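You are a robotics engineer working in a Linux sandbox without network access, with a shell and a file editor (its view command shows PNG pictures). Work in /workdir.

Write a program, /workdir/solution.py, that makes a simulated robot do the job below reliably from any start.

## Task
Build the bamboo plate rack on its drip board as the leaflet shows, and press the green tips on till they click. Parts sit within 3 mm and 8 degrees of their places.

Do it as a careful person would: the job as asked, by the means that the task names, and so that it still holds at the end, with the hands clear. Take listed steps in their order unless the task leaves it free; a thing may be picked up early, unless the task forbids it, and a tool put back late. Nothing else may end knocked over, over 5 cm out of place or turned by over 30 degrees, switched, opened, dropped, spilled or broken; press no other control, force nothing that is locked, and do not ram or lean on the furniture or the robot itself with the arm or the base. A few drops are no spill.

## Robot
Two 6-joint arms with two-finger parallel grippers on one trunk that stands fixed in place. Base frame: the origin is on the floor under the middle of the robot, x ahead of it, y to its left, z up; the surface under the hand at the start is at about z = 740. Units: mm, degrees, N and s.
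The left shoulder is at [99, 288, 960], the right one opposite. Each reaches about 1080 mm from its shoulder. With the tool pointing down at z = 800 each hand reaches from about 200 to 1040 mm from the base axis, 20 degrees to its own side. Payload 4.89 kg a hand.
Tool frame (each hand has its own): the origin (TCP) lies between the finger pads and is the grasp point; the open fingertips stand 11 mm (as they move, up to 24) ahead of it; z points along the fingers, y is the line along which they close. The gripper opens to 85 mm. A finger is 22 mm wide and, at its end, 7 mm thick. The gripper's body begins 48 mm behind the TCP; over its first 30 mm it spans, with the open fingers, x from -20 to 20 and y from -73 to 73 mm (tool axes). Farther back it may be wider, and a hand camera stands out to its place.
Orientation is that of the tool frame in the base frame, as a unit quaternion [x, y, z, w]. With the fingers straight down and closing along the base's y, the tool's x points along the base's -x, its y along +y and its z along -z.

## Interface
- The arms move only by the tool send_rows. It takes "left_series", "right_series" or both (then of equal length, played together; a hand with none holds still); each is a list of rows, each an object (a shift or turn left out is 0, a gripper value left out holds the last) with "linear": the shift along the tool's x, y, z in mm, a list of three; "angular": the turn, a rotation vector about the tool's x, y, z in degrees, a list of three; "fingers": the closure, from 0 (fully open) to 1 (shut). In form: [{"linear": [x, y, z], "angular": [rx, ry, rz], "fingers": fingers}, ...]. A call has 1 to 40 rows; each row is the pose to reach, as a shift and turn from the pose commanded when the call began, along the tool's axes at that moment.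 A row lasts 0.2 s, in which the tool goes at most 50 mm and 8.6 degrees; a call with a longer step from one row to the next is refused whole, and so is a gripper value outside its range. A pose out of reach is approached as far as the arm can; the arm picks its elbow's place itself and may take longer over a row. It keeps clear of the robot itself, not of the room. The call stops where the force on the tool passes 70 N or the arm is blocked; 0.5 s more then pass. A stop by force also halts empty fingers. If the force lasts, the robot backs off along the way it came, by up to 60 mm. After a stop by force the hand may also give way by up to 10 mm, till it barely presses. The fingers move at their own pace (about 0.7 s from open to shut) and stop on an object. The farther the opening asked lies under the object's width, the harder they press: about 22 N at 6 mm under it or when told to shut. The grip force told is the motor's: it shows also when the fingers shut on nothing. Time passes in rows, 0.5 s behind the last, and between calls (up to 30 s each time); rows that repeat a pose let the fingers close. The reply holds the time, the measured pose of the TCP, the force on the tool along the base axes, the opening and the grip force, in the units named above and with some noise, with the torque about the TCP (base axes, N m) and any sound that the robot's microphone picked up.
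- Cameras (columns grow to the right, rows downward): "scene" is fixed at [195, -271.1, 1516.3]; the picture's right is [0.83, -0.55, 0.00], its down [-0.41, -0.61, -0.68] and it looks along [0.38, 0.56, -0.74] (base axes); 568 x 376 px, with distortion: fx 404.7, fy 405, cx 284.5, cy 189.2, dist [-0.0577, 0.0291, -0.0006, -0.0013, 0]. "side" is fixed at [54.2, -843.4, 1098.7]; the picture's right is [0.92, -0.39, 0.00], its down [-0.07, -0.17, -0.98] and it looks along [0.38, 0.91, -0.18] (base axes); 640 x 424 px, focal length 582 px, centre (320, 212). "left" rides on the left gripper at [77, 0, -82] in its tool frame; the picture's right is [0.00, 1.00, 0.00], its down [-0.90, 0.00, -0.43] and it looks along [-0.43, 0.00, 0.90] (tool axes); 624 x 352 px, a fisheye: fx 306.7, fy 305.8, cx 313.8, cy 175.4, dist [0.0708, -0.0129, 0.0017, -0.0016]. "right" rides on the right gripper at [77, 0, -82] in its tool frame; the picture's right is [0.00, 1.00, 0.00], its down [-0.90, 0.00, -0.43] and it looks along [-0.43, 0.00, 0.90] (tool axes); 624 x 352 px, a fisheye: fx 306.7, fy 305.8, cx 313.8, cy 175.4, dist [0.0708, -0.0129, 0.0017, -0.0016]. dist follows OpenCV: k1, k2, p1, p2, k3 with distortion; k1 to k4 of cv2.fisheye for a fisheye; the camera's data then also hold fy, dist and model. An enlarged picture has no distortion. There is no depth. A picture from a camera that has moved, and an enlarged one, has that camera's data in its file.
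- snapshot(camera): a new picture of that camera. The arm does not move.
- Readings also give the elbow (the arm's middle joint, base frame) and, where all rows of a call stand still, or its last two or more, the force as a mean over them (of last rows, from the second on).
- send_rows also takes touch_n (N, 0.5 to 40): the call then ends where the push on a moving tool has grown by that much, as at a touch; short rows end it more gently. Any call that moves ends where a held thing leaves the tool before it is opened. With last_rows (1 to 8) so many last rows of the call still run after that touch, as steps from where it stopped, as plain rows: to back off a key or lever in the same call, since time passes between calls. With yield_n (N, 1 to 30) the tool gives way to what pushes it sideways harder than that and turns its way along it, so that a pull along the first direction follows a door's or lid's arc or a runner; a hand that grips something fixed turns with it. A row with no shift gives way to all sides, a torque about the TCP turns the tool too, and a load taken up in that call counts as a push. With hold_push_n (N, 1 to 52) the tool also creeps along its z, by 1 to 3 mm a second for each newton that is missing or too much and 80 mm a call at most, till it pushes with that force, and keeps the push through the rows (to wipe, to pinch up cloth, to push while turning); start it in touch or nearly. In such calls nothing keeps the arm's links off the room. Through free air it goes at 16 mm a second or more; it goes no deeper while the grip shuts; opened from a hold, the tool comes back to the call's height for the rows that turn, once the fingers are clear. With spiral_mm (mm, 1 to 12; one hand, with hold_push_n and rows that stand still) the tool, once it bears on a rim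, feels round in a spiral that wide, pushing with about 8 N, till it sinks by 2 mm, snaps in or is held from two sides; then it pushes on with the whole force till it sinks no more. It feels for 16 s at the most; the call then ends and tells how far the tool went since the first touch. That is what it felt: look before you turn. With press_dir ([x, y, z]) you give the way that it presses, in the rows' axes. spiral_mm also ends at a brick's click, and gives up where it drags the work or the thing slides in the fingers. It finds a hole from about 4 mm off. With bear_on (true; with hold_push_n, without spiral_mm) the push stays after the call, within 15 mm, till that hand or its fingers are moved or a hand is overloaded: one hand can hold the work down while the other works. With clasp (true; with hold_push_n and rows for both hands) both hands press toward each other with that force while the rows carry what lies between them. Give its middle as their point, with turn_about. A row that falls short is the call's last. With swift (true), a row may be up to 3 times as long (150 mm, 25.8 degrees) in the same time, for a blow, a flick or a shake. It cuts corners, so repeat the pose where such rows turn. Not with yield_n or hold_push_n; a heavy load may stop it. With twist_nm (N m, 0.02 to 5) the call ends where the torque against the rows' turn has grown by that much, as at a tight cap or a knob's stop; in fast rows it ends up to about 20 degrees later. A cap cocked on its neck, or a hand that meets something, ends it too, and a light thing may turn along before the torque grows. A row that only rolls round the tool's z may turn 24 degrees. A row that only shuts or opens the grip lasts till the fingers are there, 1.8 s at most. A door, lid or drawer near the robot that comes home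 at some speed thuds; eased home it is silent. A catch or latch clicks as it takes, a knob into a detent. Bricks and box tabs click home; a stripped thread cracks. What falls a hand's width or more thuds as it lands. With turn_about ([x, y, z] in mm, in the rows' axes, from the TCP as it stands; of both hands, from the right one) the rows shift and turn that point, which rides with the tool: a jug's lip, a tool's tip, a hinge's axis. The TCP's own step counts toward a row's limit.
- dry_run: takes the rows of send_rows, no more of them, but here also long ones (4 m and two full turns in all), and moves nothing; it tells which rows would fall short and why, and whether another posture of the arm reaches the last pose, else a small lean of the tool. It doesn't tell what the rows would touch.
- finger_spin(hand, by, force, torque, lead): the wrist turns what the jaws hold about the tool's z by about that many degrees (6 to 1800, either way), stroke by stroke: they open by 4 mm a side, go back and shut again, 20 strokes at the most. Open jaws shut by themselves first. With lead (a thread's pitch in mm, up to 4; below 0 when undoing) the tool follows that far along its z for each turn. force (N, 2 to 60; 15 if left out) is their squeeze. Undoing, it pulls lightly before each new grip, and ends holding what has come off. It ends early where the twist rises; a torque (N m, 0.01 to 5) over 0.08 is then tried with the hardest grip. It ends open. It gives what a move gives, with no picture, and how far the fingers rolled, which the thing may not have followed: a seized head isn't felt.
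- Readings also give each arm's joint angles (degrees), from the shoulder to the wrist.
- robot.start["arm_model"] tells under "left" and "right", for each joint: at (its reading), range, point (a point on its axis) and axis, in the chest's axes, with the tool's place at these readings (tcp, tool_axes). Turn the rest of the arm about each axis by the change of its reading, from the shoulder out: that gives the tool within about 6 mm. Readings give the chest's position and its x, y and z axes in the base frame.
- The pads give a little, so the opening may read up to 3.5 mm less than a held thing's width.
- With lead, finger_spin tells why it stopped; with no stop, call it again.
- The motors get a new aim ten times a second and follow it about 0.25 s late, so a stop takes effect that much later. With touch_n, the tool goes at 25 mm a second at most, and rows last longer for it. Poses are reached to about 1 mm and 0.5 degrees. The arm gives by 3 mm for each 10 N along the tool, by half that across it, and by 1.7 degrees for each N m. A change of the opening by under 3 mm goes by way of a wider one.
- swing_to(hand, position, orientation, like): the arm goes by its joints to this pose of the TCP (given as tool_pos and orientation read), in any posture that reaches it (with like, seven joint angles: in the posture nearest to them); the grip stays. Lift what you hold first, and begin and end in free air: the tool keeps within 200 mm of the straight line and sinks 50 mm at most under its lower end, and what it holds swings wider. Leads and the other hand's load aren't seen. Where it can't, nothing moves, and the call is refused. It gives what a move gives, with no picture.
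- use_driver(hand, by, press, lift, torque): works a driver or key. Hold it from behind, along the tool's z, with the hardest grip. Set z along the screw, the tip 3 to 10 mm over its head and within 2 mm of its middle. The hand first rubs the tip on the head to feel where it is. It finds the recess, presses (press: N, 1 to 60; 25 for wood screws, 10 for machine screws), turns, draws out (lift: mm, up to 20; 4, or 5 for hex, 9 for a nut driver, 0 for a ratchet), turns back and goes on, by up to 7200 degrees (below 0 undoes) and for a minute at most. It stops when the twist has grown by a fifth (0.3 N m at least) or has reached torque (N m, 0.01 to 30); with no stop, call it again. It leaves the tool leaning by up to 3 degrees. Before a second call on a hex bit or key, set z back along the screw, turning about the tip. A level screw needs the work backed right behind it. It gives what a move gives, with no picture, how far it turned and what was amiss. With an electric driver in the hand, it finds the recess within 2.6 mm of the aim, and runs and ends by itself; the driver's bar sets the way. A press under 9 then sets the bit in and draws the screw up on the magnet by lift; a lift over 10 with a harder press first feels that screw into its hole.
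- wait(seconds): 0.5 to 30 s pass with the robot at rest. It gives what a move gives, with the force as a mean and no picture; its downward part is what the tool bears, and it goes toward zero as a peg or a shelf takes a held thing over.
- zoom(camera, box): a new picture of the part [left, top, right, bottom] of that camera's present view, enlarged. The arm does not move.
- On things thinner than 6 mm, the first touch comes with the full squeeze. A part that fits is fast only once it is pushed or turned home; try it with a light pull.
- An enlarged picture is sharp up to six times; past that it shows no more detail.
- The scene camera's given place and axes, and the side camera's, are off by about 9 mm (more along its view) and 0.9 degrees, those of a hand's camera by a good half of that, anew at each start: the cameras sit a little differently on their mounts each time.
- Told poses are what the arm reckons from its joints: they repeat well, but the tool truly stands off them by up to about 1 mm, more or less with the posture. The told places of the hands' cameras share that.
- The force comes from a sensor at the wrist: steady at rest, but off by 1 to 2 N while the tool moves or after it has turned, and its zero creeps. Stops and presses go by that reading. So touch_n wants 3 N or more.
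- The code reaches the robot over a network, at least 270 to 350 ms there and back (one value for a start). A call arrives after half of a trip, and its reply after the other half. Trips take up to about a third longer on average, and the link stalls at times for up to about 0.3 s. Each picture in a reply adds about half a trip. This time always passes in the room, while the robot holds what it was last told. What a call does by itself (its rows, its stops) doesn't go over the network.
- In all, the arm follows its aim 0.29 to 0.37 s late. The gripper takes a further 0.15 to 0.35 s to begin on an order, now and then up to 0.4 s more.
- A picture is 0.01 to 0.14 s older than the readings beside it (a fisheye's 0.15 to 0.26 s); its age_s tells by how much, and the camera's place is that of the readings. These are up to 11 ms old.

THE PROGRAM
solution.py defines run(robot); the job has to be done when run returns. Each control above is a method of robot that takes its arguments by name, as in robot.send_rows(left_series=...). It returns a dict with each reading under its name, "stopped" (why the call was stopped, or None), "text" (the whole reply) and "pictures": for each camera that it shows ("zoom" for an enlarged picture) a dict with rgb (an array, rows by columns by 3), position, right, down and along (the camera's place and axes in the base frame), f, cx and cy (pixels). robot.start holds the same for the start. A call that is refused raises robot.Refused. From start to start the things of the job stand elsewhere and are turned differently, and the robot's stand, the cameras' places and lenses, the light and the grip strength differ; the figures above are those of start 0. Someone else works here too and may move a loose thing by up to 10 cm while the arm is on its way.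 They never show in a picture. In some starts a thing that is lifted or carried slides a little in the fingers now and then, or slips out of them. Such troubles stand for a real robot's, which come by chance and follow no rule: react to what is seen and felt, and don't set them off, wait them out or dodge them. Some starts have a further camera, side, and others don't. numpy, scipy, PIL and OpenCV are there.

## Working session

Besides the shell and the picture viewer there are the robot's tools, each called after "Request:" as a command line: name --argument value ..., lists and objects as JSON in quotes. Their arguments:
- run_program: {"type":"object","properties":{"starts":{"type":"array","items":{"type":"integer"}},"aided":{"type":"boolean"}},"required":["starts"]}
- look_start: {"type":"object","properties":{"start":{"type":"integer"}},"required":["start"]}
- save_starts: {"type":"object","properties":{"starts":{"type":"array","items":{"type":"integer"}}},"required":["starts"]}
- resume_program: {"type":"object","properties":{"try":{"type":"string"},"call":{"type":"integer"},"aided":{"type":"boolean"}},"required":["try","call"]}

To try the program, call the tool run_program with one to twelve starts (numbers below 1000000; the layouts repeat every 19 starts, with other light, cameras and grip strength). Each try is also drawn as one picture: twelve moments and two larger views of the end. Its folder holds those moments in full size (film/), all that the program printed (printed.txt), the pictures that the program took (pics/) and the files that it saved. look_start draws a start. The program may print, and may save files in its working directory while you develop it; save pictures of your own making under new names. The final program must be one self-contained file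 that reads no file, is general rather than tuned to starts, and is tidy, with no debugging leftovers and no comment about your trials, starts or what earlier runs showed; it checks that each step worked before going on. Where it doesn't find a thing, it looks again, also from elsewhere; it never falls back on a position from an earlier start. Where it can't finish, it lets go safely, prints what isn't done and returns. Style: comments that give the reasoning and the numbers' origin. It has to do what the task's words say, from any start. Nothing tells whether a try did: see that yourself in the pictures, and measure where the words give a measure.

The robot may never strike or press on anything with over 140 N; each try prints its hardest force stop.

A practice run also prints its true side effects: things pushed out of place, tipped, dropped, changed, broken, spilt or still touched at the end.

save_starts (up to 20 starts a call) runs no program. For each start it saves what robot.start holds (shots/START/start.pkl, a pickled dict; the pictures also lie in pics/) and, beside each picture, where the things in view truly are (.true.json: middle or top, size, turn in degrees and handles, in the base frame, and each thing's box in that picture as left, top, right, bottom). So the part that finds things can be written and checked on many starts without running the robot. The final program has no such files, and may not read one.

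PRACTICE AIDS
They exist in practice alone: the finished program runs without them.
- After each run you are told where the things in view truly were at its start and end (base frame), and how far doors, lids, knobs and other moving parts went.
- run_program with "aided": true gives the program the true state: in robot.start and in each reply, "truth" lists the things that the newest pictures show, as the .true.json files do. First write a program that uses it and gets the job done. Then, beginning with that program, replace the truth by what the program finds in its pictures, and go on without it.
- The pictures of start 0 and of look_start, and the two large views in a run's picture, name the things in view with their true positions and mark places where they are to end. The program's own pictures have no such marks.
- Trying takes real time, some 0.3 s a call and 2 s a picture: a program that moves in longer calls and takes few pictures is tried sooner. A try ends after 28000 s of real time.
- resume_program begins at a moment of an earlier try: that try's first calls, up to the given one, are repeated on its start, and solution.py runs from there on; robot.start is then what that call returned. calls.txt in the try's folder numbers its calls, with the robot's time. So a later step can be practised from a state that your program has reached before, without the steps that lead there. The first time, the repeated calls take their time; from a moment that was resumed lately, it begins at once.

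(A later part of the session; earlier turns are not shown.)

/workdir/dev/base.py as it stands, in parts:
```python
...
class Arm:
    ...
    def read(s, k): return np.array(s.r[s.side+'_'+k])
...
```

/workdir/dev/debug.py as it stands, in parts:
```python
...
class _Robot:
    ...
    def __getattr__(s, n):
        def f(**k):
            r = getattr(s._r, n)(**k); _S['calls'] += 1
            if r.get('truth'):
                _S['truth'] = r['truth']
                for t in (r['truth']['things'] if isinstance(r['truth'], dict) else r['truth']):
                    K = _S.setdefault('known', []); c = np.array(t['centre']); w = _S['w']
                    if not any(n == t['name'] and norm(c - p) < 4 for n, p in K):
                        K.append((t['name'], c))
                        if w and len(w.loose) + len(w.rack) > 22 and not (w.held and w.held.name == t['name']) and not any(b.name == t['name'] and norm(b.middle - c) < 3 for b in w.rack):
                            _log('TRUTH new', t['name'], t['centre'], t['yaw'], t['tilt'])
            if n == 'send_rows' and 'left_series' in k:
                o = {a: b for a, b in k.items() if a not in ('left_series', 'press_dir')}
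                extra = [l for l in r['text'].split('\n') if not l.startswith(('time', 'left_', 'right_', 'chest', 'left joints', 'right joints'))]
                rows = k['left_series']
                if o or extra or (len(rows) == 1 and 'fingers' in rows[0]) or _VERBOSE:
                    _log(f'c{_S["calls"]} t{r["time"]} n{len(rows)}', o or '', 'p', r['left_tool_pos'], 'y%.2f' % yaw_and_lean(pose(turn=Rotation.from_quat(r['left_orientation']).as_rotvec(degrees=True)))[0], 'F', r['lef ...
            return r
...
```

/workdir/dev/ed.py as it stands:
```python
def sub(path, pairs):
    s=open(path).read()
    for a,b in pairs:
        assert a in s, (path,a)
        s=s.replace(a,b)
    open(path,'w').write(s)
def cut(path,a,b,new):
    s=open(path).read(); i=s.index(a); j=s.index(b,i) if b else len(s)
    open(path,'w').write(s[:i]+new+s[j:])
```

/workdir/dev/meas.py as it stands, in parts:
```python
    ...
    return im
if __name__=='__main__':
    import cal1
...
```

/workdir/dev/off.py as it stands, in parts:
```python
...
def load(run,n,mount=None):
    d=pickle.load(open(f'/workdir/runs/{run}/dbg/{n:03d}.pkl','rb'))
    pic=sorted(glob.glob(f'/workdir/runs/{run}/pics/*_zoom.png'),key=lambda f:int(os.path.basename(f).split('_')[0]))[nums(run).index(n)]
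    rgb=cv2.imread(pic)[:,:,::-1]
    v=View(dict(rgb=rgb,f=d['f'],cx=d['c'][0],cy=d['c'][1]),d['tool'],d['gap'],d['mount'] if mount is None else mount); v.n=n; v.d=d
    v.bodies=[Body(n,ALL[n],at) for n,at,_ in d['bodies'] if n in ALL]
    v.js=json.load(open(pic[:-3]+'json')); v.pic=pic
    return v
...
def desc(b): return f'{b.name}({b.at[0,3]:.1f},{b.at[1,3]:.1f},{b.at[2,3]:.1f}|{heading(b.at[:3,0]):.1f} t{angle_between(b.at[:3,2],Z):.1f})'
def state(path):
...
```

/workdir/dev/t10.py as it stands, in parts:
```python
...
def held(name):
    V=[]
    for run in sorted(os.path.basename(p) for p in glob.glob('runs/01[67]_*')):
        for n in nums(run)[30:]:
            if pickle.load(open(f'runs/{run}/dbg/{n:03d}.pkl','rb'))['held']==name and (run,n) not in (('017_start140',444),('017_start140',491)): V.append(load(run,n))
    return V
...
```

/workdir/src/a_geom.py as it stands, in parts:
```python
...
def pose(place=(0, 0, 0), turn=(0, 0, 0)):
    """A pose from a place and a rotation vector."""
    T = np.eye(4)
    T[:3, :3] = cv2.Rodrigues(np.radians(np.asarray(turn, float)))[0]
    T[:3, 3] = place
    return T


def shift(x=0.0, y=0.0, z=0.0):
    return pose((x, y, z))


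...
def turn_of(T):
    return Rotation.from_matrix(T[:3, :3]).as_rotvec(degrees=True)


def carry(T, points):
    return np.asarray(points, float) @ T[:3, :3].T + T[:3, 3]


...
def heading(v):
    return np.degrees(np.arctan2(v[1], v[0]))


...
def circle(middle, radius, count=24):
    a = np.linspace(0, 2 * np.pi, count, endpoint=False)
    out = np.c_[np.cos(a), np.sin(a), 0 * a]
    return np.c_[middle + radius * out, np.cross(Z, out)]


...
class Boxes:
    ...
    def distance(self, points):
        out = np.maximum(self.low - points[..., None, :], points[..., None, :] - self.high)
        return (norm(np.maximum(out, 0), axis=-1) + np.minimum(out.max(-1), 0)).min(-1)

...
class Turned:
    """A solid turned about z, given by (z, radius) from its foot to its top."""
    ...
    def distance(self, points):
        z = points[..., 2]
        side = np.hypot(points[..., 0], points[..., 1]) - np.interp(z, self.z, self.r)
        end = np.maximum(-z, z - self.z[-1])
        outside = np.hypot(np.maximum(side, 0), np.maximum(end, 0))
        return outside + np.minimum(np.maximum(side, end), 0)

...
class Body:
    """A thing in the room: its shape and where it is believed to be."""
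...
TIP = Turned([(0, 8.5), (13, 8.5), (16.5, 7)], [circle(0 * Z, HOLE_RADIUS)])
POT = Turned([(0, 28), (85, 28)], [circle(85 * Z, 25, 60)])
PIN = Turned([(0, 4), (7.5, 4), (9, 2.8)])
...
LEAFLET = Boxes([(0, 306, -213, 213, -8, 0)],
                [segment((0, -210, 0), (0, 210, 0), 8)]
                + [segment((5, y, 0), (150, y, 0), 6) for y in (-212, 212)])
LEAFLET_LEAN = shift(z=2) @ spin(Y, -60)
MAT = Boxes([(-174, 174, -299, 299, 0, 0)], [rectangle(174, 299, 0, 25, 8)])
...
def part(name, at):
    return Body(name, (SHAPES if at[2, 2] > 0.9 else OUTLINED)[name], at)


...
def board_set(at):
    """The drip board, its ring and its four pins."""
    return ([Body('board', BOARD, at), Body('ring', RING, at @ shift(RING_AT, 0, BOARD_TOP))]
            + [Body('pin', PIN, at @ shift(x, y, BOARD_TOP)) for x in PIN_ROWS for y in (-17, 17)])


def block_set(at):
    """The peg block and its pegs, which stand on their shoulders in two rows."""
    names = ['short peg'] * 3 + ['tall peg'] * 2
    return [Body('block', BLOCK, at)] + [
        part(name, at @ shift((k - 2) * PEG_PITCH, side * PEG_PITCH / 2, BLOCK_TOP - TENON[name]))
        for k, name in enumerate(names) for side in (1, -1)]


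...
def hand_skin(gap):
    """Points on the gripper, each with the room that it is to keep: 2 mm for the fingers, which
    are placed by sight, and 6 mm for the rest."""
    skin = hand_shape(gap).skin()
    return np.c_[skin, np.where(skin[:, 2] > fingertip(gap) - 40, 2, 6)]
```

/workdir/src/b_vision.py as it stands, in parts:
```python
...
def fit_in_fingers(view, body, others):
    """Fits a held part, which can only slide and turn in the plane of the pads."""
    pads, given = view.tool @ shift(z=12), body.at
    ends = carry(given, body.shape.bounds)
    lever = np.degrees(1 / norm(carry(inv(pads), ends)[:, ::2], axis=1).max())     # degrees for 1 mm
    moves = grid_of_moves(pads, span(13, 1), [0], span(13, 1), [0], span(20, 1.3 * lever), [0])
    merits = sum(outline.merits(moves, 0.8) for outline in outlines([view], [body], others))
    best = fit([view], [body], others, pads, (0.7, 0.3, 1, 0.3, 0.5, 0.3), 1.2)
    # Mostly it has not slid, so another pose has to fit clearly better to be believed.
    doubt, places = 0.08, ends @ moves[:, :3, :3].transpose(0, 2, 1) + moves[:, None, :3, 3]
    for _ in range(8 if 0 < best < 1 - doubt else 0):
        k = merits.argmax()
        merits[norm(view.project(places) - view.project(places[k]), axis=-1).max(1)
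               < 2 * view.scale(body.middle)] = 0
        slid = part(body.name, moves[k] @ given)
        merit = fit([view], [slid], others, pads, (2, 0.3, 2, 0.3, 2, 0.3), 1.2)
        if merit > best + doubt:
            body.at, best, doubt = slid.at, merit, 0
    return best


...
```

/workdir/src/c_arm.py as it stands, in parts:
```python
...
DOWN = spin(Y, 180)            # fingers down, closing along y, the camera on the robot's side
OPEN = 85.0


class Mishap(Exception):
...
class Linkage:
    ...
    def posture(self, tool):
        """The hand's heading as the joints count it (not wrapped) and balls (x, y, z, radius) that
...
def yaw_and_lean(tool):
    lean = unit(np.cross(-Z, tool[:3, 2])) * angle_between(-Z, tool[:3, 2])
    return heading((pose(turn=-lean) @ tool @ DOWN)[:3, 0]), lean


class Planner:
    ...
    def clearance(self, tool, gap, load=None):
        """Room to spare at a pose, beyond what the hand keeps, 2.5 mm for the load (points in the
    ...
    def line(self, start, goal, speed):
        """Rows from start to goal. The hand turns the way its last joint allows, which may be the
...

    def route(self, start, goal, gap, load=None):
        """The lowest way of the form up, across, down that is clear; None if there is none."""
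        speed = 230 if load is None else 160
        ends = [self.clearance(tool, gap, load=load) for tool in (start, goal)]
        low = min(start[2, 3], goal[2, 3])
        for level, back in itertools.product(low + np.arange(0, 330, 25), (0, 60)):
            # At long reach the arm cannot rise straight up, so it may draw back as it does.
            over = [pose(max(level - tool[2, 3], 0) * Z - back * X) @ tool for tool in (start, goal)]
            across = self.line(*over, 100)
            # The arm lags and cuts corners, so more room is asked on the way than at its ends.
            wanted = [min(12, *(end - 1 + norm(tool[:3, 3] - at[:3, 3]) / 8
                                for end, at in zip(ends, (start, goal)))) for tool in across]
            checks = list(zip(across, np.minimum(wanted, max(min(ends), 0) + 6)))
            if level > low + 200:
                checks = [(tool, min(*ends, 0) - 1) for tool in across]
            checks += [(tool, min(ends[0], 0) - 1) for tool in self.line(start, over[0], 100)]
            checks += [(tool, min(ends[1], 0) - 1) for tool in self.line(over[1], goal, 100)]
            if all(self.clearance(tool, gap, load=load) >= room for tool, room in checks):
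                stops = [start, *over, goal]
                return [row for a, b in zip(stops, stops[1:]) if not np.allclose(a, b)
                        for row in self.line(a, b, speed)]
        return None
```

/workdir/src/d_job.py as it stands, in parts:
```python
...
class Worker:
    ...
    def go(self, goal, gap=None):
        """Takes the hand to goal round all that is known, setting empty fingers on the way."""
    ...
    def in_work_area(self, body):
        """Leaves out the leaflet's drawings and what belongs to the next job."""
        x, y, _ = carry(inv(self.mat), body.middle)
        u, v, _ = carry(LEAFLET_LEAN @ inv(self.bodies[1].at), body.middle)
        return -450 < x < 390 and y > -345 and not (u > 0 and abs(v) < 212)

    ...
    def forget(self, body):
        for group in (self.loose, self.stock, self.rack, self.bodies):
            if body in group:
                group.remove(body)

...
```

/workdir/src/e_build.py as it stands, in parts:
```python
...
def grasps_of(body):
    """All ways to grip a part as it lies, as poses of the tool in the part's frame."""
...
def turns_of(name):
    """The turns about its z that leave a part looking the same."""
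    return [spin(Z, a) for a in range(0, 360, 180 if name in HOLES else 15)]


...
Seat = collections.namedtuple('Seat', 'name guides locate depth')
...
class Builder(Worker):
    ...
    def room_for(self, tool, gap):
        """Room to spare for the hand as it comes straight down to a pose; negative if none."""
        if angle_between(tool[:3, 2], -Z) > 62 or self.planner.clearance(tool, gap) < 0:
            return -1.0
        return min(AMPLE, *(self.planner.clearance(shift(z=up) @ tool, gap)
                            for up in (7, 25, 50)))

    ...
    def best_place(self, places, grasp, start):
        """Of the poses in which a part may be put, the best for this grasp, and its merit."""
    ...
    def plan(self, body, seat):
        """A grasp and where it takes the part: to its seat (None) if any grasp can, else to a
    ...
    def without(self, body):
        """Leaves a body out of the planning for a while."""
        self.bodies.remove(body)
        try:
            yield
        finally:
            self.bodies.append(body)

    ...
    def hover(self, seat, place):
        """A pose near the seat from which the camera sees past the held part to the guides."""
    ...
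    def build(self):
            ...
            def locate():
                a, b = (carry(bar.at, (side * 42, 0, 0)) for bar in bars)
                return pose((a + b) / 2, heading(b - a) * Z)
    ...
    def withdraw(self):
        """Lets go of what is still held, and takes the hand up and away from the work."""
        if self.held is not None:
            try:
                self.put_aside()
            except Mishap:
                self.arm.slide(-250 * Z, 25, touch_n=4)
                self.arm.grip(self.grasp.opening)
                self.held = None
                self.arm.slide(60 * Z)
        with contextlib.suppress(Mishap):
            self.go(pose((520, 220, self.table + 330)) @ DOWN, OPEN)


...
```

```bash
cd /workdir && grep -n "survey\|== tip\|plan.*tip\|plan NONE\|Trying\|Stopped\|TRUTH\|examine\|room\|calib" runs/017_start136/log.txt | cut -c1-420 | head -60; ls runs/017_start136 runs/017_start136/dbg | head -120 | tr '\n' ' '
```

```text
1:  . room False False
2:  . room False False
5:  . room True ('wall', np.float64(325.0))
6:  . calib True [ 0.57 -1.48 -2.28] [-0.03  0.2   0.63] table 740.02
9:  . room True ('wall', np.float64(327.0))
13:  . survey [] ['long rail(386.6,182.8,740.0|142.1 t0.0)', 'long rail(536.3,239.4,740.0|95.7 t0.0)', 'tip(622.0,455.2,740.0|0.0 t0.0)', 'tip(471.3,71.9,740.0|-0.0 t0.0)', 'spoon pot(485.1,403.8,740.0|-0.0 t0.0)', 'tip(414.2,311.4,740.0|-0.0 t0.0)', 'cross bar(777.5,307.2,740.0|-95.0 t0.0)', 'cross bar(731.8,474.3,740.0|160.0 t0.0)', 'tip(803.2,-52.4,740.0|0.0 t0.0)']
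296:== tip call 305 t=620.1
297:  . plan NONE tip(622.0,455.2,740.0|0.0 t0.0)
298:  . plan tip(471.3,71.9,740.0|-0.0 t0.0) w17 cost 0 yaw -15 lean [ 0. -0.] at [-0.   0.  26.4] to seat
320:== tip call 322 t=659.5
321:  . plan NONE tip(622.0,455.2,740.0|0.0 t0.0)
322:  . plan tip(414.2,311.4,740.0|-0.0 t0.0) w17 cost 0 yaw -15 lean [ 0. -0.] at [-0.   0.  26.4] to seat
336:== tip call 341 t=696.6
337:  . plan NONE tip(622.0,455.2,740.0|0.0 t0.0)
338:  . plan tip(803.2,-52.4,740.0|0.0 t0.0) w17 cost 3 yaw 30 lean [-5.  9.] at [ 3.1  1.8 28. ] to seat
342:Trying again: there is no clear way for the hand
343:Trying again: there is no clear way for the hand
344:Trying again: there is no clear way for the hand
347:  . plan tip(458.0,223.6,740.0|0.0 t0.0) w17 cost 3 yaw 30 lean [-5.  9.] at [ 3.1  1.8 28. ] to seat
369:== tip call 372 t=766.4
370:  . plan NONE tip(622.0,455.2,740.0|0.0 t0.0)
371:Trying again: the tip is out of the reach of the fingers
372:  . plan NONE tip(622.0,455.2,740.0|0.0 t0.0)
373:Trying again: the tip is out of the reach of the fingers
374:  . plan NONE tip(622.0,455.2,740.0|0.0 t0.0)
375:Trying again: the tip is out of the reach of the fingers
376:  . plan NONE tip(622.0,455.2,740.0|0.0 t0.0)
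377:Trying again: the tip is out of the reach of the fingers
378:  . plan NONE tip(622.0,455.2,740.0|0.0 t0.0)
379:Trying again: the tip is out of the reach of the fingers
380:  . plan NONE tip(622.0,455.2,740.0|0.0 t0.0)
381:Trying again: the tip is out of the reach of the fingers
382:  . plan NONE tip(622.0,455.2,740.0|0.0 t0.0)
383:Trying again: the tip is out of the reach of the fingers
384:  . plan NONE tip(622.0,455.2,740.0|0.0 t0.0)
385:Trying again: the tip is out of the reach of the fingers
386:  . plan NONE tip(622.0,455.2,740.0|0.0 t0.0)
387:Trying again: the tip is out of the reach of the fingers
388:  . plan NONE tip(622.0,455.2,740.0|0.0 t0.0)
389:Trying again: the tip is out of the reach of the fingers
390:  . plan NONE tip(622.0,455.2,740.0|0.0 t0.0)
391:Trying again: the tip is out of the reach of the fingers
392:  . plan NONE tip(622.0,455.2,740.0|0.0 t0.0)
393:Trying again: the tip is out of the reach of the fingers
394:  . plan NONE tip(622.0,455.2,740.0|0.0 t0.0)
395:Trying again: the tip is out of the reach of the fingers
396:  . plan NONE tip(622.0,455.2,740.0|0.0 t0.0)
397:Trying again: the tip is out of the reach of the fingers
398:Stopped: a tip could not be set in
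runs/017_start136: calls.txt dbg film film.png log.txt pics printed.txt solution.py  runs/017_start136/dbg: 004.pkl 007.pkl 010.jpg 010.pkl 013.pkl 016.pkl 019.pkl 022.pkl 025.pkl 028.pkl 031.jpg 031.pkl 034.jpg 034.pkl 037.jpg 037.pkl 040.pkl 043.pkl 046.pkl 049.pkl 052.jpg 052.pkl 059.jpg 059.pkl 067.jpg 067.pkl 070.jpg 070.pkl 077.jpg 077.pkl 086.jpg 086.pkl 089.jpg 089.pkl 096.jpg 096.pkl 103.jpg 103.pkl 106.jpg 106.pkl 113.jpg 113.pkl 122.jpg 122.pkl 125.jpg 125.pkl 132.jpg 132.pkl 142.jpg 142.pkl 145.jpg 145.pkl 152.jpg 152.pkl 163.jpg 163.pkl 166.jpg 166.pkl 173.jpg 173.pkl 180.jpg 180.pkl 183.jpg 183.pkl 190.jpg 190.pkl 198.jpg 198.pkl 201.jpg 201.pkl 208.jpg 208.pkl 218.jpg 218.pkl 221.jpg 221.pkl 228.jpg 228.pkl 235.jpg 235.pkl 238.jpg 238.pkl 245.jpg 245.pkl 253.jpg 253.pkl 256.jpg 256.pkl 263.jpg 263.pkl 270.jpg 270.pkl 273.jpg 273.pkl 280.jpg 280.pkl 287.jpg 287.pkl 290.jpg 290.pkl 297.jpg 297.pkl 305.jpg 305.pkl 308.jpg 308.pkl 315.jpg 315.pkl 322.jpg 
```

```bash
cd /workdir && ls runs/017_start136/dbg/*.st | tail -5; sed -n 336,369p runs/017_start136/log.txt | cut -c1-250; cat > dev/t13.py <<'E'
exec(open('/workdir/dev/off.py').read())
B=state(sorted(glob.glob('runs/017_start136/dbg/state_17_*.st'))[0])
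print(desc(Body('mat',MAT,B.mat)), B.bodies[0].shape.low[1,1])
for b in B.bodies: print(desc(b))
tip=[b for b in B.loose if b.name=='tip'][0]
gs=grasps_of(tip)
with B.without(tip):
    for g in gs:
        t=tip.at@g.tool
        r=B.room_for(t,g.opening)
        if r>=0: print(yaw_and_lean(t), g.cost, g.firm, r, tip.distance(carry(t, hand_skin(round(g.opening))[:, :3])).min())
E
python3 dev/t13.py
```

```text
runs/017_start136/dbg/state_13_287.st
runs/017_start136/dbg/state_14_305.st
runs/017_start136/dbg/state_15_322.st
runs/017_start136/dbg/state_16_341.st
runs/017_start136/dbg/state_17_372.st
== tip call 341 t=696.6
  . plan NONE tip(622.0,455.2,740.0|0.0 t0.0)
  . plan tip(803.2,-52.4,740.0|0.0 t0.0) w17 cost 3 yaw 30 lean [-5.  9.] at [ 3.1  1.8 28. ] to seat
  . fit v344 tip(803.5,-52.6,740.0|0.0 t0.0) x1 agree 0.96 moved [-0.38 -0.2   0.  ] [0. 0. 0.]
  . c346 t712.2 n6 {'touch_n': 5} p [806.6, -50.8, 767.7] y30.14 F [0.4, -0.1, 0.5] gap 30.7 
  . c347 t713.7 n1  p [806.7, -50.8, 767.9] y30.14 F [0.5, 0.3, 0.5] gap 16.9 
Trying again: there is no clear way for the hand
Trying again: there is no clear way for the hand
Trying again: there is no clear way for the hand
  . c353 t731.0 n14 {'touch_n': 4} p [461.6, 225.8, 768.1] y30.14 F [0.7, 0.5, 0.3] gap 16.9 stopped in row 13 (left hand): TOUCH
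  . c354 t732.4 n1  p [461.5, 225.8, 768.1] y30.14 F [0.6, 0.3, 0.1] gap 30.7 
  . plan tip(458.0,223.6,740.0|0.0 t0.0) w17 cost 3 yaw 30 lean [-5.  9.] at [ 3.1  1.8 28. ] to seat
  . fit v358 tip(458.9,224.3,740.0|-0.0 t0.0) x1 agree 0.97 moved [ 0.2 -0.   0. ] [ 0.    0.   -0.01]
  . c360 t744.3 n6 {'touch_n': 5} p [461.7, 226.1, 768.0] y29.55 F [0.2, 0.2, 0.6] gap 30.7 
  . c361 t746.0 n1  p [461.6, 226.1, 767.9] y29.55 F [-0.2, 0.0, 0.7] gap 16.9 
  . fit v365 tip(624.3,364.3,899.9|-45.2 t0.4) x1 agree 0.89 moved [ 0.03 -0.15 -0.2 ] [ 0.03 -0.05  0.  ]
  . fit v365 tip(624.3,364.3,900.0|-45.2 t0.4) x1 agree 0.89 moved [ 1.12 -0.16 -1.26] [ 0.03 -0.28  0.  ]
  . fit v365 tip(619.0,365.8,905.5|-45.6 t10.1) x1 agree 0.61 moved [-0.37 -0.11  0.23] [-0.01 -0.07 -0.01]
  . fit v365 tip(626.5,363.8,891.0|-47.0 t20.8) x1 agree 0.56 moved [ 1.34 -0.01 -2.46] [0.01 0.62 0.  ]
  . fit v365 tip(629.6,363.0,894.7|-45.4 t9.4) x1 agree 0.53 moved [ 0.33  0.03 -0.6 ] [-0.02  0.38 -0.01]
  . fit v365 tip(613.3,368.0,916.1|-45.5 t7.7) x1 agree 0.60 moved [ 1.35  0.42 -1.96] [0.01 0.79 0.09]
  . fit v365 tip(619.2,365.8,914.6|-46.0 t15.6) x1 agree 0.51 moved [ 0.35 -0.09  0.52] [ 0.01  0.91 -0.01]
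  . fit v365 tip(631.7,362.3,894.4|-46.6 t19.6) x1 agree 0.35 moved [ 0.8  -0.03  0.33] [0.01 0.18 0.  ]
  . fit v365 tip(609.6,368.6,905.6|-46.0 t13.8) x1 agree 0.43 moved [0.28 0.12 0.03] [0.   0.31 0.03]
  . in hand moved [ 0.03 -0.15 -0.2 ] [ 0.03 -0.05  0.  ] foot [ 0.01 -0.16 -0.2 ]
  . fit v365 board(659.3,250.3,740.0|-93.5 t0.0) x10 agree 0.83 moved [ 0.29 -0.11  0.  ] [0.   0.   0.03]
  . fit v365 tall peg(624.3,364.1,752.8|-93.6 t0.1) x1 agree 0.77 moved [ 0.18 -0.02 -0.  ] [-0.07 -0.02 -0.  ]
  . home [627.62 363.41 900.5 ] yaw -15.0 seat tip(624.4,364.1,872.8|0.0 t0.0)
  . c368 t762.4 n10 {'touch_n': 7} p [628.4, 363.6, 900.4] y-15.23 F [0.0, -0.3, 0.8] gap 16.9 heard: snap | stopped in row 9 (left hand): TOUCH
  . short -0.1
  . c369 t763.9 n1  p [628.4, 363.6, 900.4] y-15.23 F [0.1, -0.3, -0.1] gap 30.7 
  . fit v372 board(659.6,249.8,740.0|-93.6 t0.0) x10 agree 0.87 moved [ 0.53 -0.47  0.  ] [ 0.    0.   -0.13]
  . fit v372 tip(625.1,363.9,872.8|-0.1 t0.0) x1 agree 0.95 moved [0.13 0.24 0.  ] [ 0.  0. -0.]
== tip call 372 t=766.4
mat(623.0,228.5,740.0|-0.1 t0.0) 327.0
room(623.0,228.5,740.0|-0.1 t0.0)
leaflet(814.7,257.1,742.0|-0.2 t60.0)
board(659.6,249.8,740.0|-93.6 t0.0)
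ring(653.2,149.0,750.8|-93.6 t0.0)
pin(649.7,362.6,750.8|-93.6 t0.0)
pin(683.6,360.5,750.8|-93.6 t0.0)
pin(640.1,210.9,750.8|-93.6 t0.0)
pin(674.0,208.8,750.8|-93.6 t0.0)
cross bar(666.6,361.7,750.8|-3.4 t0.0)
cross bar(656.8,209.9,750.8|-3.4 t0.0)
long rail(703.8,283.1,750.8|-93.8 t0.0)
long rail(620.1,288.1,750.8|-93.7 t0.0)
short peg(706.2,321.1,758.8|-93.7 t0.1)
short peg(703.4,283.3,758.8|-93.7 t0.1)
short peg(700.9,245.2,758.8|-93.8 t0.0)
short peg(622.5,326.2,758.8|-93.6 t0.1)
short peg(620.1,288.4,758.8|-93.8 t0.1)
short peg(617.7,250.1,758.8|-93.7 t0.2)
tall peg(708.7,358.8,752.8|-93.8 t0.0)
tall peg(698.6,207.0,752.8|-93.8 t0.1)
tall peg(624.8,363.6,752.8|-93.7 t0.1)
tall peg(615.2,212.2,752.8|-93.7 t0.0)
tip(708.9,358.2,872.8|-0.1 t0.0)
tip(698.8,206.7,872.8|-0.1 t0.0)
tip(625.1,363.9,872.8|-0.1 t0.0)
block(640.3,55.1,740.0|0.3 t0.0)
spoon pot(485.1,403.8,740.0|-0.0 t0.0)
tip(622.0,455.2,740.0|0.0 t0.0)
```

View /workdir/runs/017_start136/film.png

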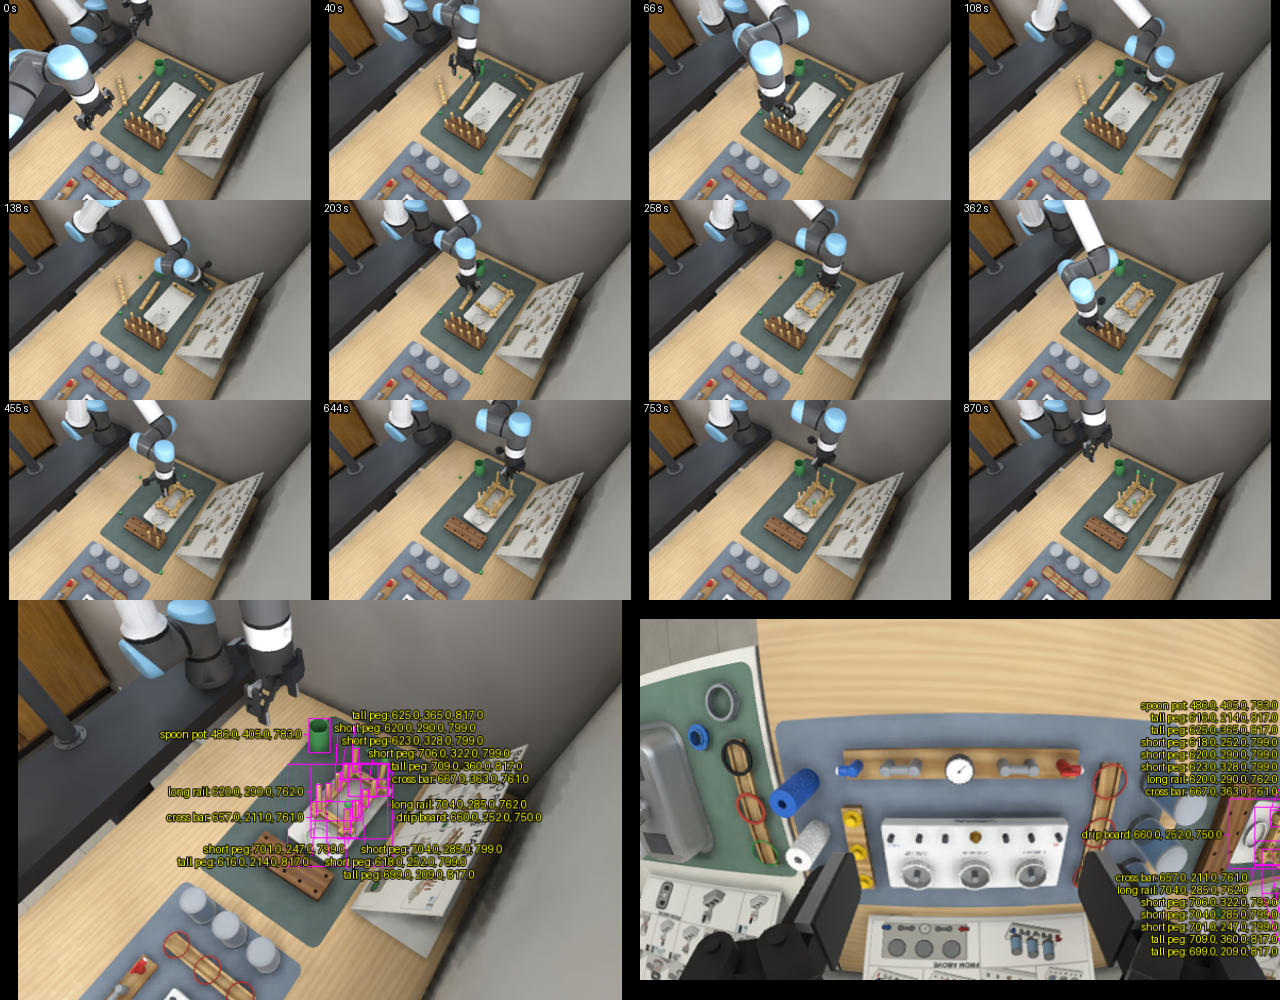

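```bash
cd /workdir && cat > dev/t14.py <<'E'
exec(open('/workdir/dev/off.py').read())
B=state(sorted(glob.glob('runs/017_start136/dbg/state_16_*.st'))[0])
tip=[b for b in B.loose if b.name=='tip'][1]; print(desc(tip))
peg=[b for b in B.rack if b.name=='tall peg'][2]
seat=Seat('tip', [peg], lambda: pose(carry(peg.at, 120 * Z)), 8)
g,pl=B.plan(tip,seat)
B.forget(tip); B.held,B.grasp=tip,g; B.arm.aim=shift(z=30)@tip.at@g.tool; B.arm.reply=dict(B.arm.reply,left_finger_gap=17)
turns=[seat.locate()@t for t in turns_of('tip')]
place,_=B.best_place(turns,g,B.arm.aim); goal=B.hover(seat,place); start=B.arm.aim
P=B.planner
def who(tool):
    if P.linkage.posture(tool) is None: return 'posture'
    bs=list(P.bodies); out=[]
    for b in bs:
        P.bodies[:]=[b]; out.append((round(P.clearance(tool,17,B.load()),1),b.name))
    P.bodies[:]=bs; return min(out)
print(start[:3,3],yaw_and_lean(start),who(start),goal[:3,3],yaw_and_lean(goal),who(goal))
for up in range(0,330,25): print(up,who(shift(z=up)@start),who(shift(-60,0,up)@start),who(shift(z=up)@goal))
E
python3 dev/t14.py; python3 - <<'E'
import json,glob
for s in range(19):
    f=glob.glob(f'/workdir/shots/{s}/pics/*scene*.true.json')[0]
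    d=json.load(open(f)); T=d['things'] if isinstance(d,dict) else d
    print(s,' '.join(f"{t['name'].split()[-1]}({t['centre'][0]:.0f},{t['centre'][1]:.0f}|{t['yaw']:.0f})" for t in T if 'peg' not in t['name']), 'pegs',[round(sum(t['centre'][k] for t in T if 'peg' in t['name'])/max(1,sum('peg' in t['name'] for t in T))) for k in (0,1)])
E
```

```text
tip(622.0,455.2,740.0|0.0 t0.0)
0 board(689,334|-105) bar(644,606|-13) rail(439,288|-170) bar(544,523|0) rail(440,99|-145) pot(431,478|94) pegs [653, 122]
1 board(743,240|-87) bar(760,463|105) rail(711,-68|172) bar(407,407|171) rail(602,208|-93) pot(517,341|177) pegs [674, 12]
2 board(698,232|-90) bar(430,476|15) rail(575,230|-80) bar(729,438|150) rail(814,150|-86) pot(607,442|63) pegs [678, 19]
3 board(660,252|-93) bar(733,476|160) rail(388,183|142) bar(779,309|85) rail(537,239|-84) pot(486,405|105) pegs [642, 56]
4 board(777,325|-88) bar(804,510|-5) rail(521,332|22) bar(974,576|177) rail(543,477|-5) pot(604,568|128) pegs [767, 133]
5 board(687,262|-94) bar(485,440|-54) rail(436,-32|81) bar(747,483|143) rail(544,247|-90) pot(465,258|-37) pegs [657, 60]
6 board(713,264|-89) bar(707,437|7) rail(559,306|-90) bar(915,499|143) rail(477,372|101) pot(618,524|43) pegs [718, 40]
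7 board(747,278|-91) bar(632,434|-82) rail(447,357|125) bar(771,472|-10) rail(515,210|-17) pot(761,577|4) pegs [747, 65]
8 board(670,280|-90) bar(705,487|-173) rail(421,283|-47) bar(448,519|159) rail(533,340|-98) pot(450,431|38) pegs [690, 78]
9 board(713,246|-93) bar(695,472|-48) rail(426,436|74) bar(580,466|-83) rail(557,282|-99) pot(400,175|165) pegs [622, 25]
10 board(754,209|-90) bar(649,386|-90) rail(495,153|-105) bar(786,459|172) rail(557,271|-89) pot(462,316|-79) pegs [751, -21]
11 board(707,244|-88) bar(699,415|-2) rail(490,356|9) bar(490,437|165) rail(414,208|75) pot(612,483|65) pegs [642, -18]
12 board(661,366|88) bar(792,259|-84) rail(529,385|-103) bar(644,615|168) rail(372,468|100) pot(468,602|106) pegs [665, 115]
13 board(770,278|-88) bar(561,551|23) rail(512,360|75) bar(778,488|-46) rail(605,289|-110) pot(610,469|-2) pegs [664, 65]
14 board(695,274|-91) bar(742,451|9) rail(436,172|-177) bar(746,526|-180) rail(477,377|16) pot(529,484|116) pegs [679, 70]
15 board(681,238|-96) bar(745,521|171) rail(466,345|116) bar(468,478|5) rail(544,248|-90) pot(370,198|-121) pegs [675, 7]
16 board(752,210|-88) bar(743,388|-2) rail(477,269|42) bar(753,451|-16) rail(632,228|-90) pot(596,402|-118) pegs [749, -2]
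17 board(701,211|-93) bar(681,481|-151) rail(492,322|-95) bar(522,482|25) rail(560,203|-103) pot(377,182|-67) pegs [645, 5]
18 board(680,212|-87) bar(661,411|23) rail(386,261|35) bar(786,463|88) rail(538,253|-74) pot(496,419|-14) pegs [696, 12]Traceback (most recent call last):
  File "/workdir/dev/t14.py", line 6, in <module>
    g,pl=B.plan(tip,seat)
    ^^^^
TypeError: cannot unpack non-iterable NoneType object
```

```bash
cd /workdir && sed -i "s/b.name=='tip'\]\[1\]/b.name=='tip' and b.at[0,3]>800][0]/" dev/t14.py && python3 dev/t14.py; cat > dev/t15.py <<'E'
exec(open('/workdir/dev/off.py').read())
seen=set()
for f in sorted(glob.glob('runs/*/dbg/state_00_*.st'))[::-1]:
    s=int(f.split('start')[1].split('/')[0])%19
    if s in seen: continue
    seen.add(s); B=state(f)
    print(s,f.split('/')[1],'mat',B.mat[:2,3].round(),'wall',B.bodies[0].shape.low[1,1],' '.join(f"{b.name.split()[-1]}({carry(inv(B.mat),b.middle)[0]:.0f},{carry(inv(B.mat),b.middle)[1]:.0f}|{heading(b.at[:3,0]):.0f})" for b in B.bodies[2:] if b.name in ('tip','board','block','spoon pot')), 'leaflet',carry(inv(B.mat),B.bodies[1].at[:3,3]).round())
E
python3 dev/t15.py
```

```text
tip(803.2,-52.4,740.0|0.0 t0.0)
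[806.26 -50.68 798.01] (np.float64(30.00056184922083), array([-5.  ,  8.66,  0.  ])) (20.0, 'block') [627.43 363.44 928.81] (np.float64(-15.000000000000025), array([ 2.59,  9.66, -0.  ])) (np.float64(8.7), 'room')
0 (20.0, 'block') (np.float64(5.9), 'room') (np.float64(8.7), 'room')
25 (20.0, 'block') (np.float64(12.7), 'room') (np.float64(8.7), 'room')
50 posture (20.0, 'block') (np.float64(8.7), 'room')
75 posture (20.0, 'block') (np.float64(8.7), 'room')
100 posture (20.0, 'block') (np.float64(8.7), 'room')
125 posture (20.0, 'block') (np.float64(8.7), 'room')
150 posture (20.0, 'block') (np.float64(8.7), 'room')
175 posture (20.0, 'block') (np.float64(8.7), 'room')
200 posture (20.0, 'block') (np.float64(8.7), 'room')
225 posture posture (np.float64(8.7), 'room')
250 posture posture (np.float64(8.7), 'room')
275 posture posture (np.float64(8.7), 'room')
300 posture posture (np.float64(8.7), 'room')
325 posture posture (np.float64(8.7), 'room')
10 017_start143 mat [719. 229.] wall 327.0 board(33,-21|-90) block(27,-251|-11) tip(-113,-253|-0) tip(-121,-39|0) tip(-129,-104|-0) pot(-257,90|0) tip(-87,11|0) leaflet [168.  41.   2.]
7 017_start140 mat [675. 279.] wall 325.0 board(72,-1|-91) block(73,-215|5) pot(86,297|0) tip(-80,-230|-0) tip(-162,-137|-0) tip(108,-293|0) tip(-195,-278|0) leaflet [200.   1.   2.]
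6 017_start139 mat [675. 281.] wall 325.0 board(39,-16|-89) block(43,-240|-13) tip(158,-3|0) pot(-57,243|0) tip(-88,-114|0) tip(-134,-143|0) tip(-257,-36|-0) leaflet [196. -98.   2.]
4 017_start137 mat [724. 330.] wall 325.0 board(53,-4|-88) block(43,-197|0) tip(-35,-292|0) tip(-104,-192|0) tip(-125,-99|-0) pot(-120,238|-0) tip(-274,-119|-0) leaflet [178. -55.   2.]
3 017_start136 mat [623. 228.] wall 327.0 board(36,22|-93) block(17,-173|0) tip(-1,227|0) tip(-152,-157|-0) pot(-138,175|-0) tip(-209,83|-0) tip(180,-281|0) leaflet [192.  29.   2.]
1 017_start134 mat [675. 231.] wall 325.0 board(68,10|-87) block(0,-218|-2) tip(-165,-177|-0) pot(-158,110|0) tip(-253,8|-0) tip(-124,35|0) tip(-208,-82|-0) leaflet [190.   3.   2.]
12 016_start145 mat [623. 330.] wall 325.0 board(37,36|88) block(42,-213|0) tip(-86,-287|-0) tip(-153,-123|-0) tip(-194,31|-0) pot(-156,272|0) tip(-10,-304|0) leaflet [200.   1.   2.]
0 016_start133 mat [624. 330.] wall 327.0 board(65,5|-105) block(29,-207|-2) tip(-69,49|0) pot(-194,148|0) tip(102,-293|0) tip(42,-297|0) tip(-224,-325|0) leaflet [199.   1.   2.]
```

```bash
cd /workdir && cp -r src dev/src_v2 && cat > dev/e1.py <<'E'
exec(open('/workdir/dev/ed.py').read())
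cut('src/c_arm.py','    def route(self',None,'''    def raised(self, tool, level):
        """A pose lifted to a level. At long reach the arm has to draw back as it rises."""
        for back in range(0, 200, 20):
            over = shift(-back, 0, max(level - tool[2, 3], 0)) @ tool
            if level <= tool[2, 3] or self.linkage.posture(shift(10) @ over):
                break
        return over

    def route(self, start, goal, gap, load=None):
        """The lowest way of the form up, across, down that is clear; None if there is none."""
        ends = [self.clearance(tool, gap, load) for tool in (start, goal)]
        low = min(start[2, 3], goal[2, 3])

        def clear(a, b, wanted):
            return all(self.clearance(tool, gap, load) >= wanted(tool) for tool in self.line(a, b, 100))

        def ample(tool):
            # The arm lags and cuts corners, so more room is asked on the way than at its ends.
            return min(12, max(min(ends), 0) + 6, *(end - 1 + norm((tool - at)[:3, 3]) / 8
                                                    for end, at in zip(ends, (start, goal))))

        for detour, level in itertools.product((False, True), low + np.arange(0, 330, 25)):
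            stops = [self.raised(tool, level) for tool in (start, goal)]
            if detour:      # the hand does its turning where the arm is at ease
                stops[1:1] = [pose((*AT_EASE, level), turn_of(tool)) for tool in stops]
            # Above all the parts only the wall and the leaflet are left, which no height gets round.
            wanted = ample if level <= low + 200 else lambda _: min(*ends, 0) - 1
            if (all(clear(a, b, wanted) for a, b in zip(stops, stops[1:]))
                    and clear(start, stops[0], lambda _: min(ends[0], 0) - 1)
                    and clear(stops[-1], goal, lambda _: min(ends[1], 0) - 1)):
                stops = [start, *stops, goal]
                return [row for a, b in zip(stops, stops[1:]) if not np.allclose(a, b)
                        for row in self.line(a, b, 230 if load is None else 160)]
        return None
''')
sub('src/c_arm.py',[("OPEN = 85.0\n","OPEN = 85.0\nAT_EASE = (540, 200)           # ahead of the left shoulder, at half the arm's reach\n")])
sub('src/a_geom.py',[("POT = Turned([(0, 28), (85, 28)], [circle(85 * Z, 25, 60)])","POT = Turned([(0, 27.85), (85, 27.85)], [circle(85 * Z, 25.7, 60)])")])
sub('src/b_vision.py',[("doubt, places = 0.08,","doubt, places = 0.1,")])
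sub('src/e_build.py',[("pose((520, 220, self.table + 330))","pose((*AT_EASE, self.table + 330))")])
E
python3 dev/e1.py
cat > dev/mock.py <<'E'
# kinematic dry run of the planning on random layouts
exec(open('/workdir/dev/off.py').read())
import io
def layout(seed):
    r=np.random.default_rng(seed)
    B=state('runs/017_start136/dbg/state_00_52.st' if False else sorted(glob.glob('runs/017_start136/dbg/state_00_*.st'))[0])
    mat=pose((r.choice([623,675,722]),r.choice([229,280,330]),740))
    room=B.bodies[0]; room.at=mat; B.mat=mat; B.table=740.
    leaf=Body('leaflet',LEAFLET,mat@shift(r.uniform(168,200),r.choice([0,0,-98,41,-55]))@LEAFLET_LEAN)
    while True:
        B.rack=board_set(mat@pose((r.uniform(30,75),r.uniform(-25,36),0),(r.choice([-90,-90,-90,90])+r.normal()*5)*Z))
        B.stock=block_set(mat@pose((r.uniform(0,75),r.uniform(-250,-170),0),(r.normal()*8+r.choice([0,0,180]))*Z))
        if B.rack[0].distance(B.stock[0].skin).min()>15 and leaf.distance(np.vstack([b.skin for b in B.stock])).min()>10: break
    B.loose=B.stock[1:]; B.bodies[:]=[room,leaf]+B.rack+B.stock
    for name in ['long rail']*2+['cross bar']*2+['spoon pot']+['tip']*4:
        while True:
            lo,hi={'tip':((-280,-325),(185,240)),'spoon pot':((-280,-60),(100,297)),'cross bar':((-260,50),(250,300)),'long rail':((-260,-300),(150,200))}[name]
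            b=part(name,mat@pose((*r.uniform(lo,hi),0),r.uniform(-180,180)*Z))
            s=carry(inv(mat),b.skin)
            if all(o.distance(b.skin).min()>18 for o in B.bodies[1:]) and s[:,1].max()<322 and s[:,1].min()>-335 and B.in_work_area(b): break
        B.loose.append(b); B.bodies.append(b)
    return B
def mock(B):
    A=B.arm; A.reply=dict(A.reply); A.time=0
    def setp(T): A.aim=T; A.reply['left_tool_pos']=T[:3,3]; A.reply['left_orientation']=Rotation.from_matrix(T[:3,:3]).as_quat()
    setp(pose((600,230,1050))@DOWN)
    def play(poses,gap=None,gap_from=0,**o):
        prev=A.aim
        for p in poses:
            d=inv(prev)@p; assert norm(d[:3,3])<50 and norm(turn_of(d))<8.6,(norm(d[:3,3]),norm(turn_of(d))); prev=p
        setp(poses[-1]); A.time+=.2*len(poses)
        if gap is not None: A.reply['left_finger_gap']=gap if gap else A.want
    A.play=play; A.wait=lambda:None; A.want=0
    pick=B.pick
    def pk(body,grasp): A.want=grasp.width; pick(body,grasp); A.want=0
    B.pick=pk
    B.zoom=lambda box:None; B.confirm=lambda v,b:True; B.measure_held=lambda v:None; B.track_rack=lambda v,n:1; B.refit=lambda v,b:1
    def fh(seat,home,w): B.go(shift(z=seat.depth+11)@home); setp(home)
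    B.feel_home=fh
    def hunt(name,g):
        if g: b=part(name,g[0]); B.loose.insert(0,b); B.bodies.append(b)
    B.hunt=hunt
    pd=B.put_down
    def put(place): print('put down',B.held.name); pd(place)
    B.put_down=put
    return B
if __name__=='__main__':
  for seed in (range(int(sys.argv[1]),int(sys.argv[2])) if len(sys.argv)==3 else map(int,sys.argv[1].split(','))):
    B=mock(layout(seed)); t=time.time(); out=io.StringIO()
    with contextlib.redirect_stdout(out):
        try: B.build(); res='ok'
        except (GiveUp,Mishap) as e: res='FAIL '+str(e)+' '+' '.join(f"{b.name}{carry(inv(B.mat),b.middle)[:2].round()}|{heading(b.at[:3,0]):.0f}" for b in B.loose if b.name in str(e))+f' mat{B.mat[:2,3]} board{carry(inv(B.mat),B.rack[0].middle)[:2].round()}|{heading(B.rack[0].at[:3,0]):.0f}'
    print(seed,res,f'{time.time()-t:.0f}s',dict(collections.Counter(l.replace('Trying again: ','') for l in out.getvalue().splitlines())) or '',flush=True)
E
export OMP_NUM_THREADS=1 OPENBLAS_NUM_THREADS=1; (timeout 550 python3 dev/mock.py 0 20 > /tmp/m0.txt 2>&1 & timeout 550 python3 dev/mock.py 20 40 > /tmp/m1.txt 2>&1; wait); cat /tmp/m0.txt /tmp/m1.txt
```

```text
0 ok 22s 
1 FAIL a tip could not be set in  mat[675. 280.] board[73. -6.]|-88 93s {'the tip had to be drawn into the open first': 14}
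2 ok 30s {'put down spoon pot': 1}
3 ok 16s {'put down long rail': 1}
4 ok 14s 
5 ok 15s 
6 FAIL a tip could not be set in tip[ 92. 225.]|-126 mat[675. 280.] board[47. 35.]|-91 73s {'the tip is out of the reach of the fingers': 14}
7 FAIL a tip could not be set in tip[ 76. 189.]|-126 mat[722. 280.] board[44. -8.]|-89 93s {'the tip is out of the reach of the fingers': 14}
8 ok 22s 
9 ok 17s 
10 ok 19s 
11 ok 15s 
12 FAIL a tip could not be set in tip[ 83. 192.]|82 mat[675. 229.] board[38. -4.]|-96 95s {'put down cross bar': 1, 'the tip is out of the reach of the fingers': 14}
13 ok 19s 
20 ok 18s 
21 ok 18s 
22 ok 19s {'put down tip': 1}
23 ok 18s 
24 ok 18s 
25 ok 19s 
26 ok 29s 
27 ok 18s 
28 ok 18s {'put down cross bar': 1}
29 ok 17s 
30 ok 19s 
31 FAIL a tip could not be set in tip[125. 184.]|-100 mat[675. 330.] board[51. 16.]|-89 101s {'put down tip': 1, 'the tip is out of the reach of the fingers': 14}
32 ok 18s {'put down cross bar': 2}
33 FAIL a long rail could not be set in long rail[  69. -290.]|9 mat[722. 280.] board[41. 11.]|95 84s {'the long rail is out of the reach of the fingers': 14}
34 ok 15s 
35 ok 35s {'put down spoon pot': 1}
```

```bash
cd /workdir && grep -H "Trying\|Stopped" runs/01[3467]*/log.txt | cut -c1-200 | sed 's/runs.//; s/.log.txt//' | uniq -c | head -60
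```

```text
      1 014_start114:Stopped: dev stop
      1 014_start115:Stopped: the work place was not recognised
      1 014_start118:Trying again: the cross bar is not where it was
      1 014_start118:Stopped: dev stop
      1 014_start120:Trying again: the place of the cross bar was not where it had been
      1 014_start120:Stopped: dev stop
      2 014_start126:Trying again: the place of the cross bar was not where it had been
      1 014_start126:Trying again: stopped in row 9 (left hand): the held thing left the tool; the commanded pose is now the measured one
      1 014_start126:Stopped: dev stop
      1 014_start9:Stopped: the work place was not recognised
      1 016_start133:Trying again: stopped in row 7 (left hand): the held thing left the tool; the commanded pose is now the measured one
     14 016_start134:Trying again: the long rail had to be drawn into the open first
      1 016_start134:Stopped: a long rail could not be set in
      3 016_start140:Trying again: the short peg did not go home
      1 016_start140:Trying again: there is no place to put the short peg down
      3 016_start140:Trying again: the short peg did not go home
      1 016_start140:Trying again: there is no place to put the short peg down
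      3 016_start140:Trying again: the short peg did not go home
      1 016_start140:Trying again: there is no place to put the short peg down
      2 016_start140:Trying again: the short peg did not go home
      1 016_start140:Stopped: a short peg could not be set in
      1 017_start134:Trying again: the long rail had to be drawn into the open first
      1 017_start135:Stopped: the work place was not recognised
      3 017_start136:Trying again: there is no clear way for the hand
     14 017_start136:Trying again: the tip is out of the reach of the fingers
      1 017_start136:Stopped: a tip could not be set in
      2 017_start140:Trying again: the spoon pot did not go home
      1 017_start141:Stopped: the work place was not recognised
      3 017_start143:Trying again: there is no clear way for the hand
      1 017_start143:Trying again: the tall peg is not where it was
```

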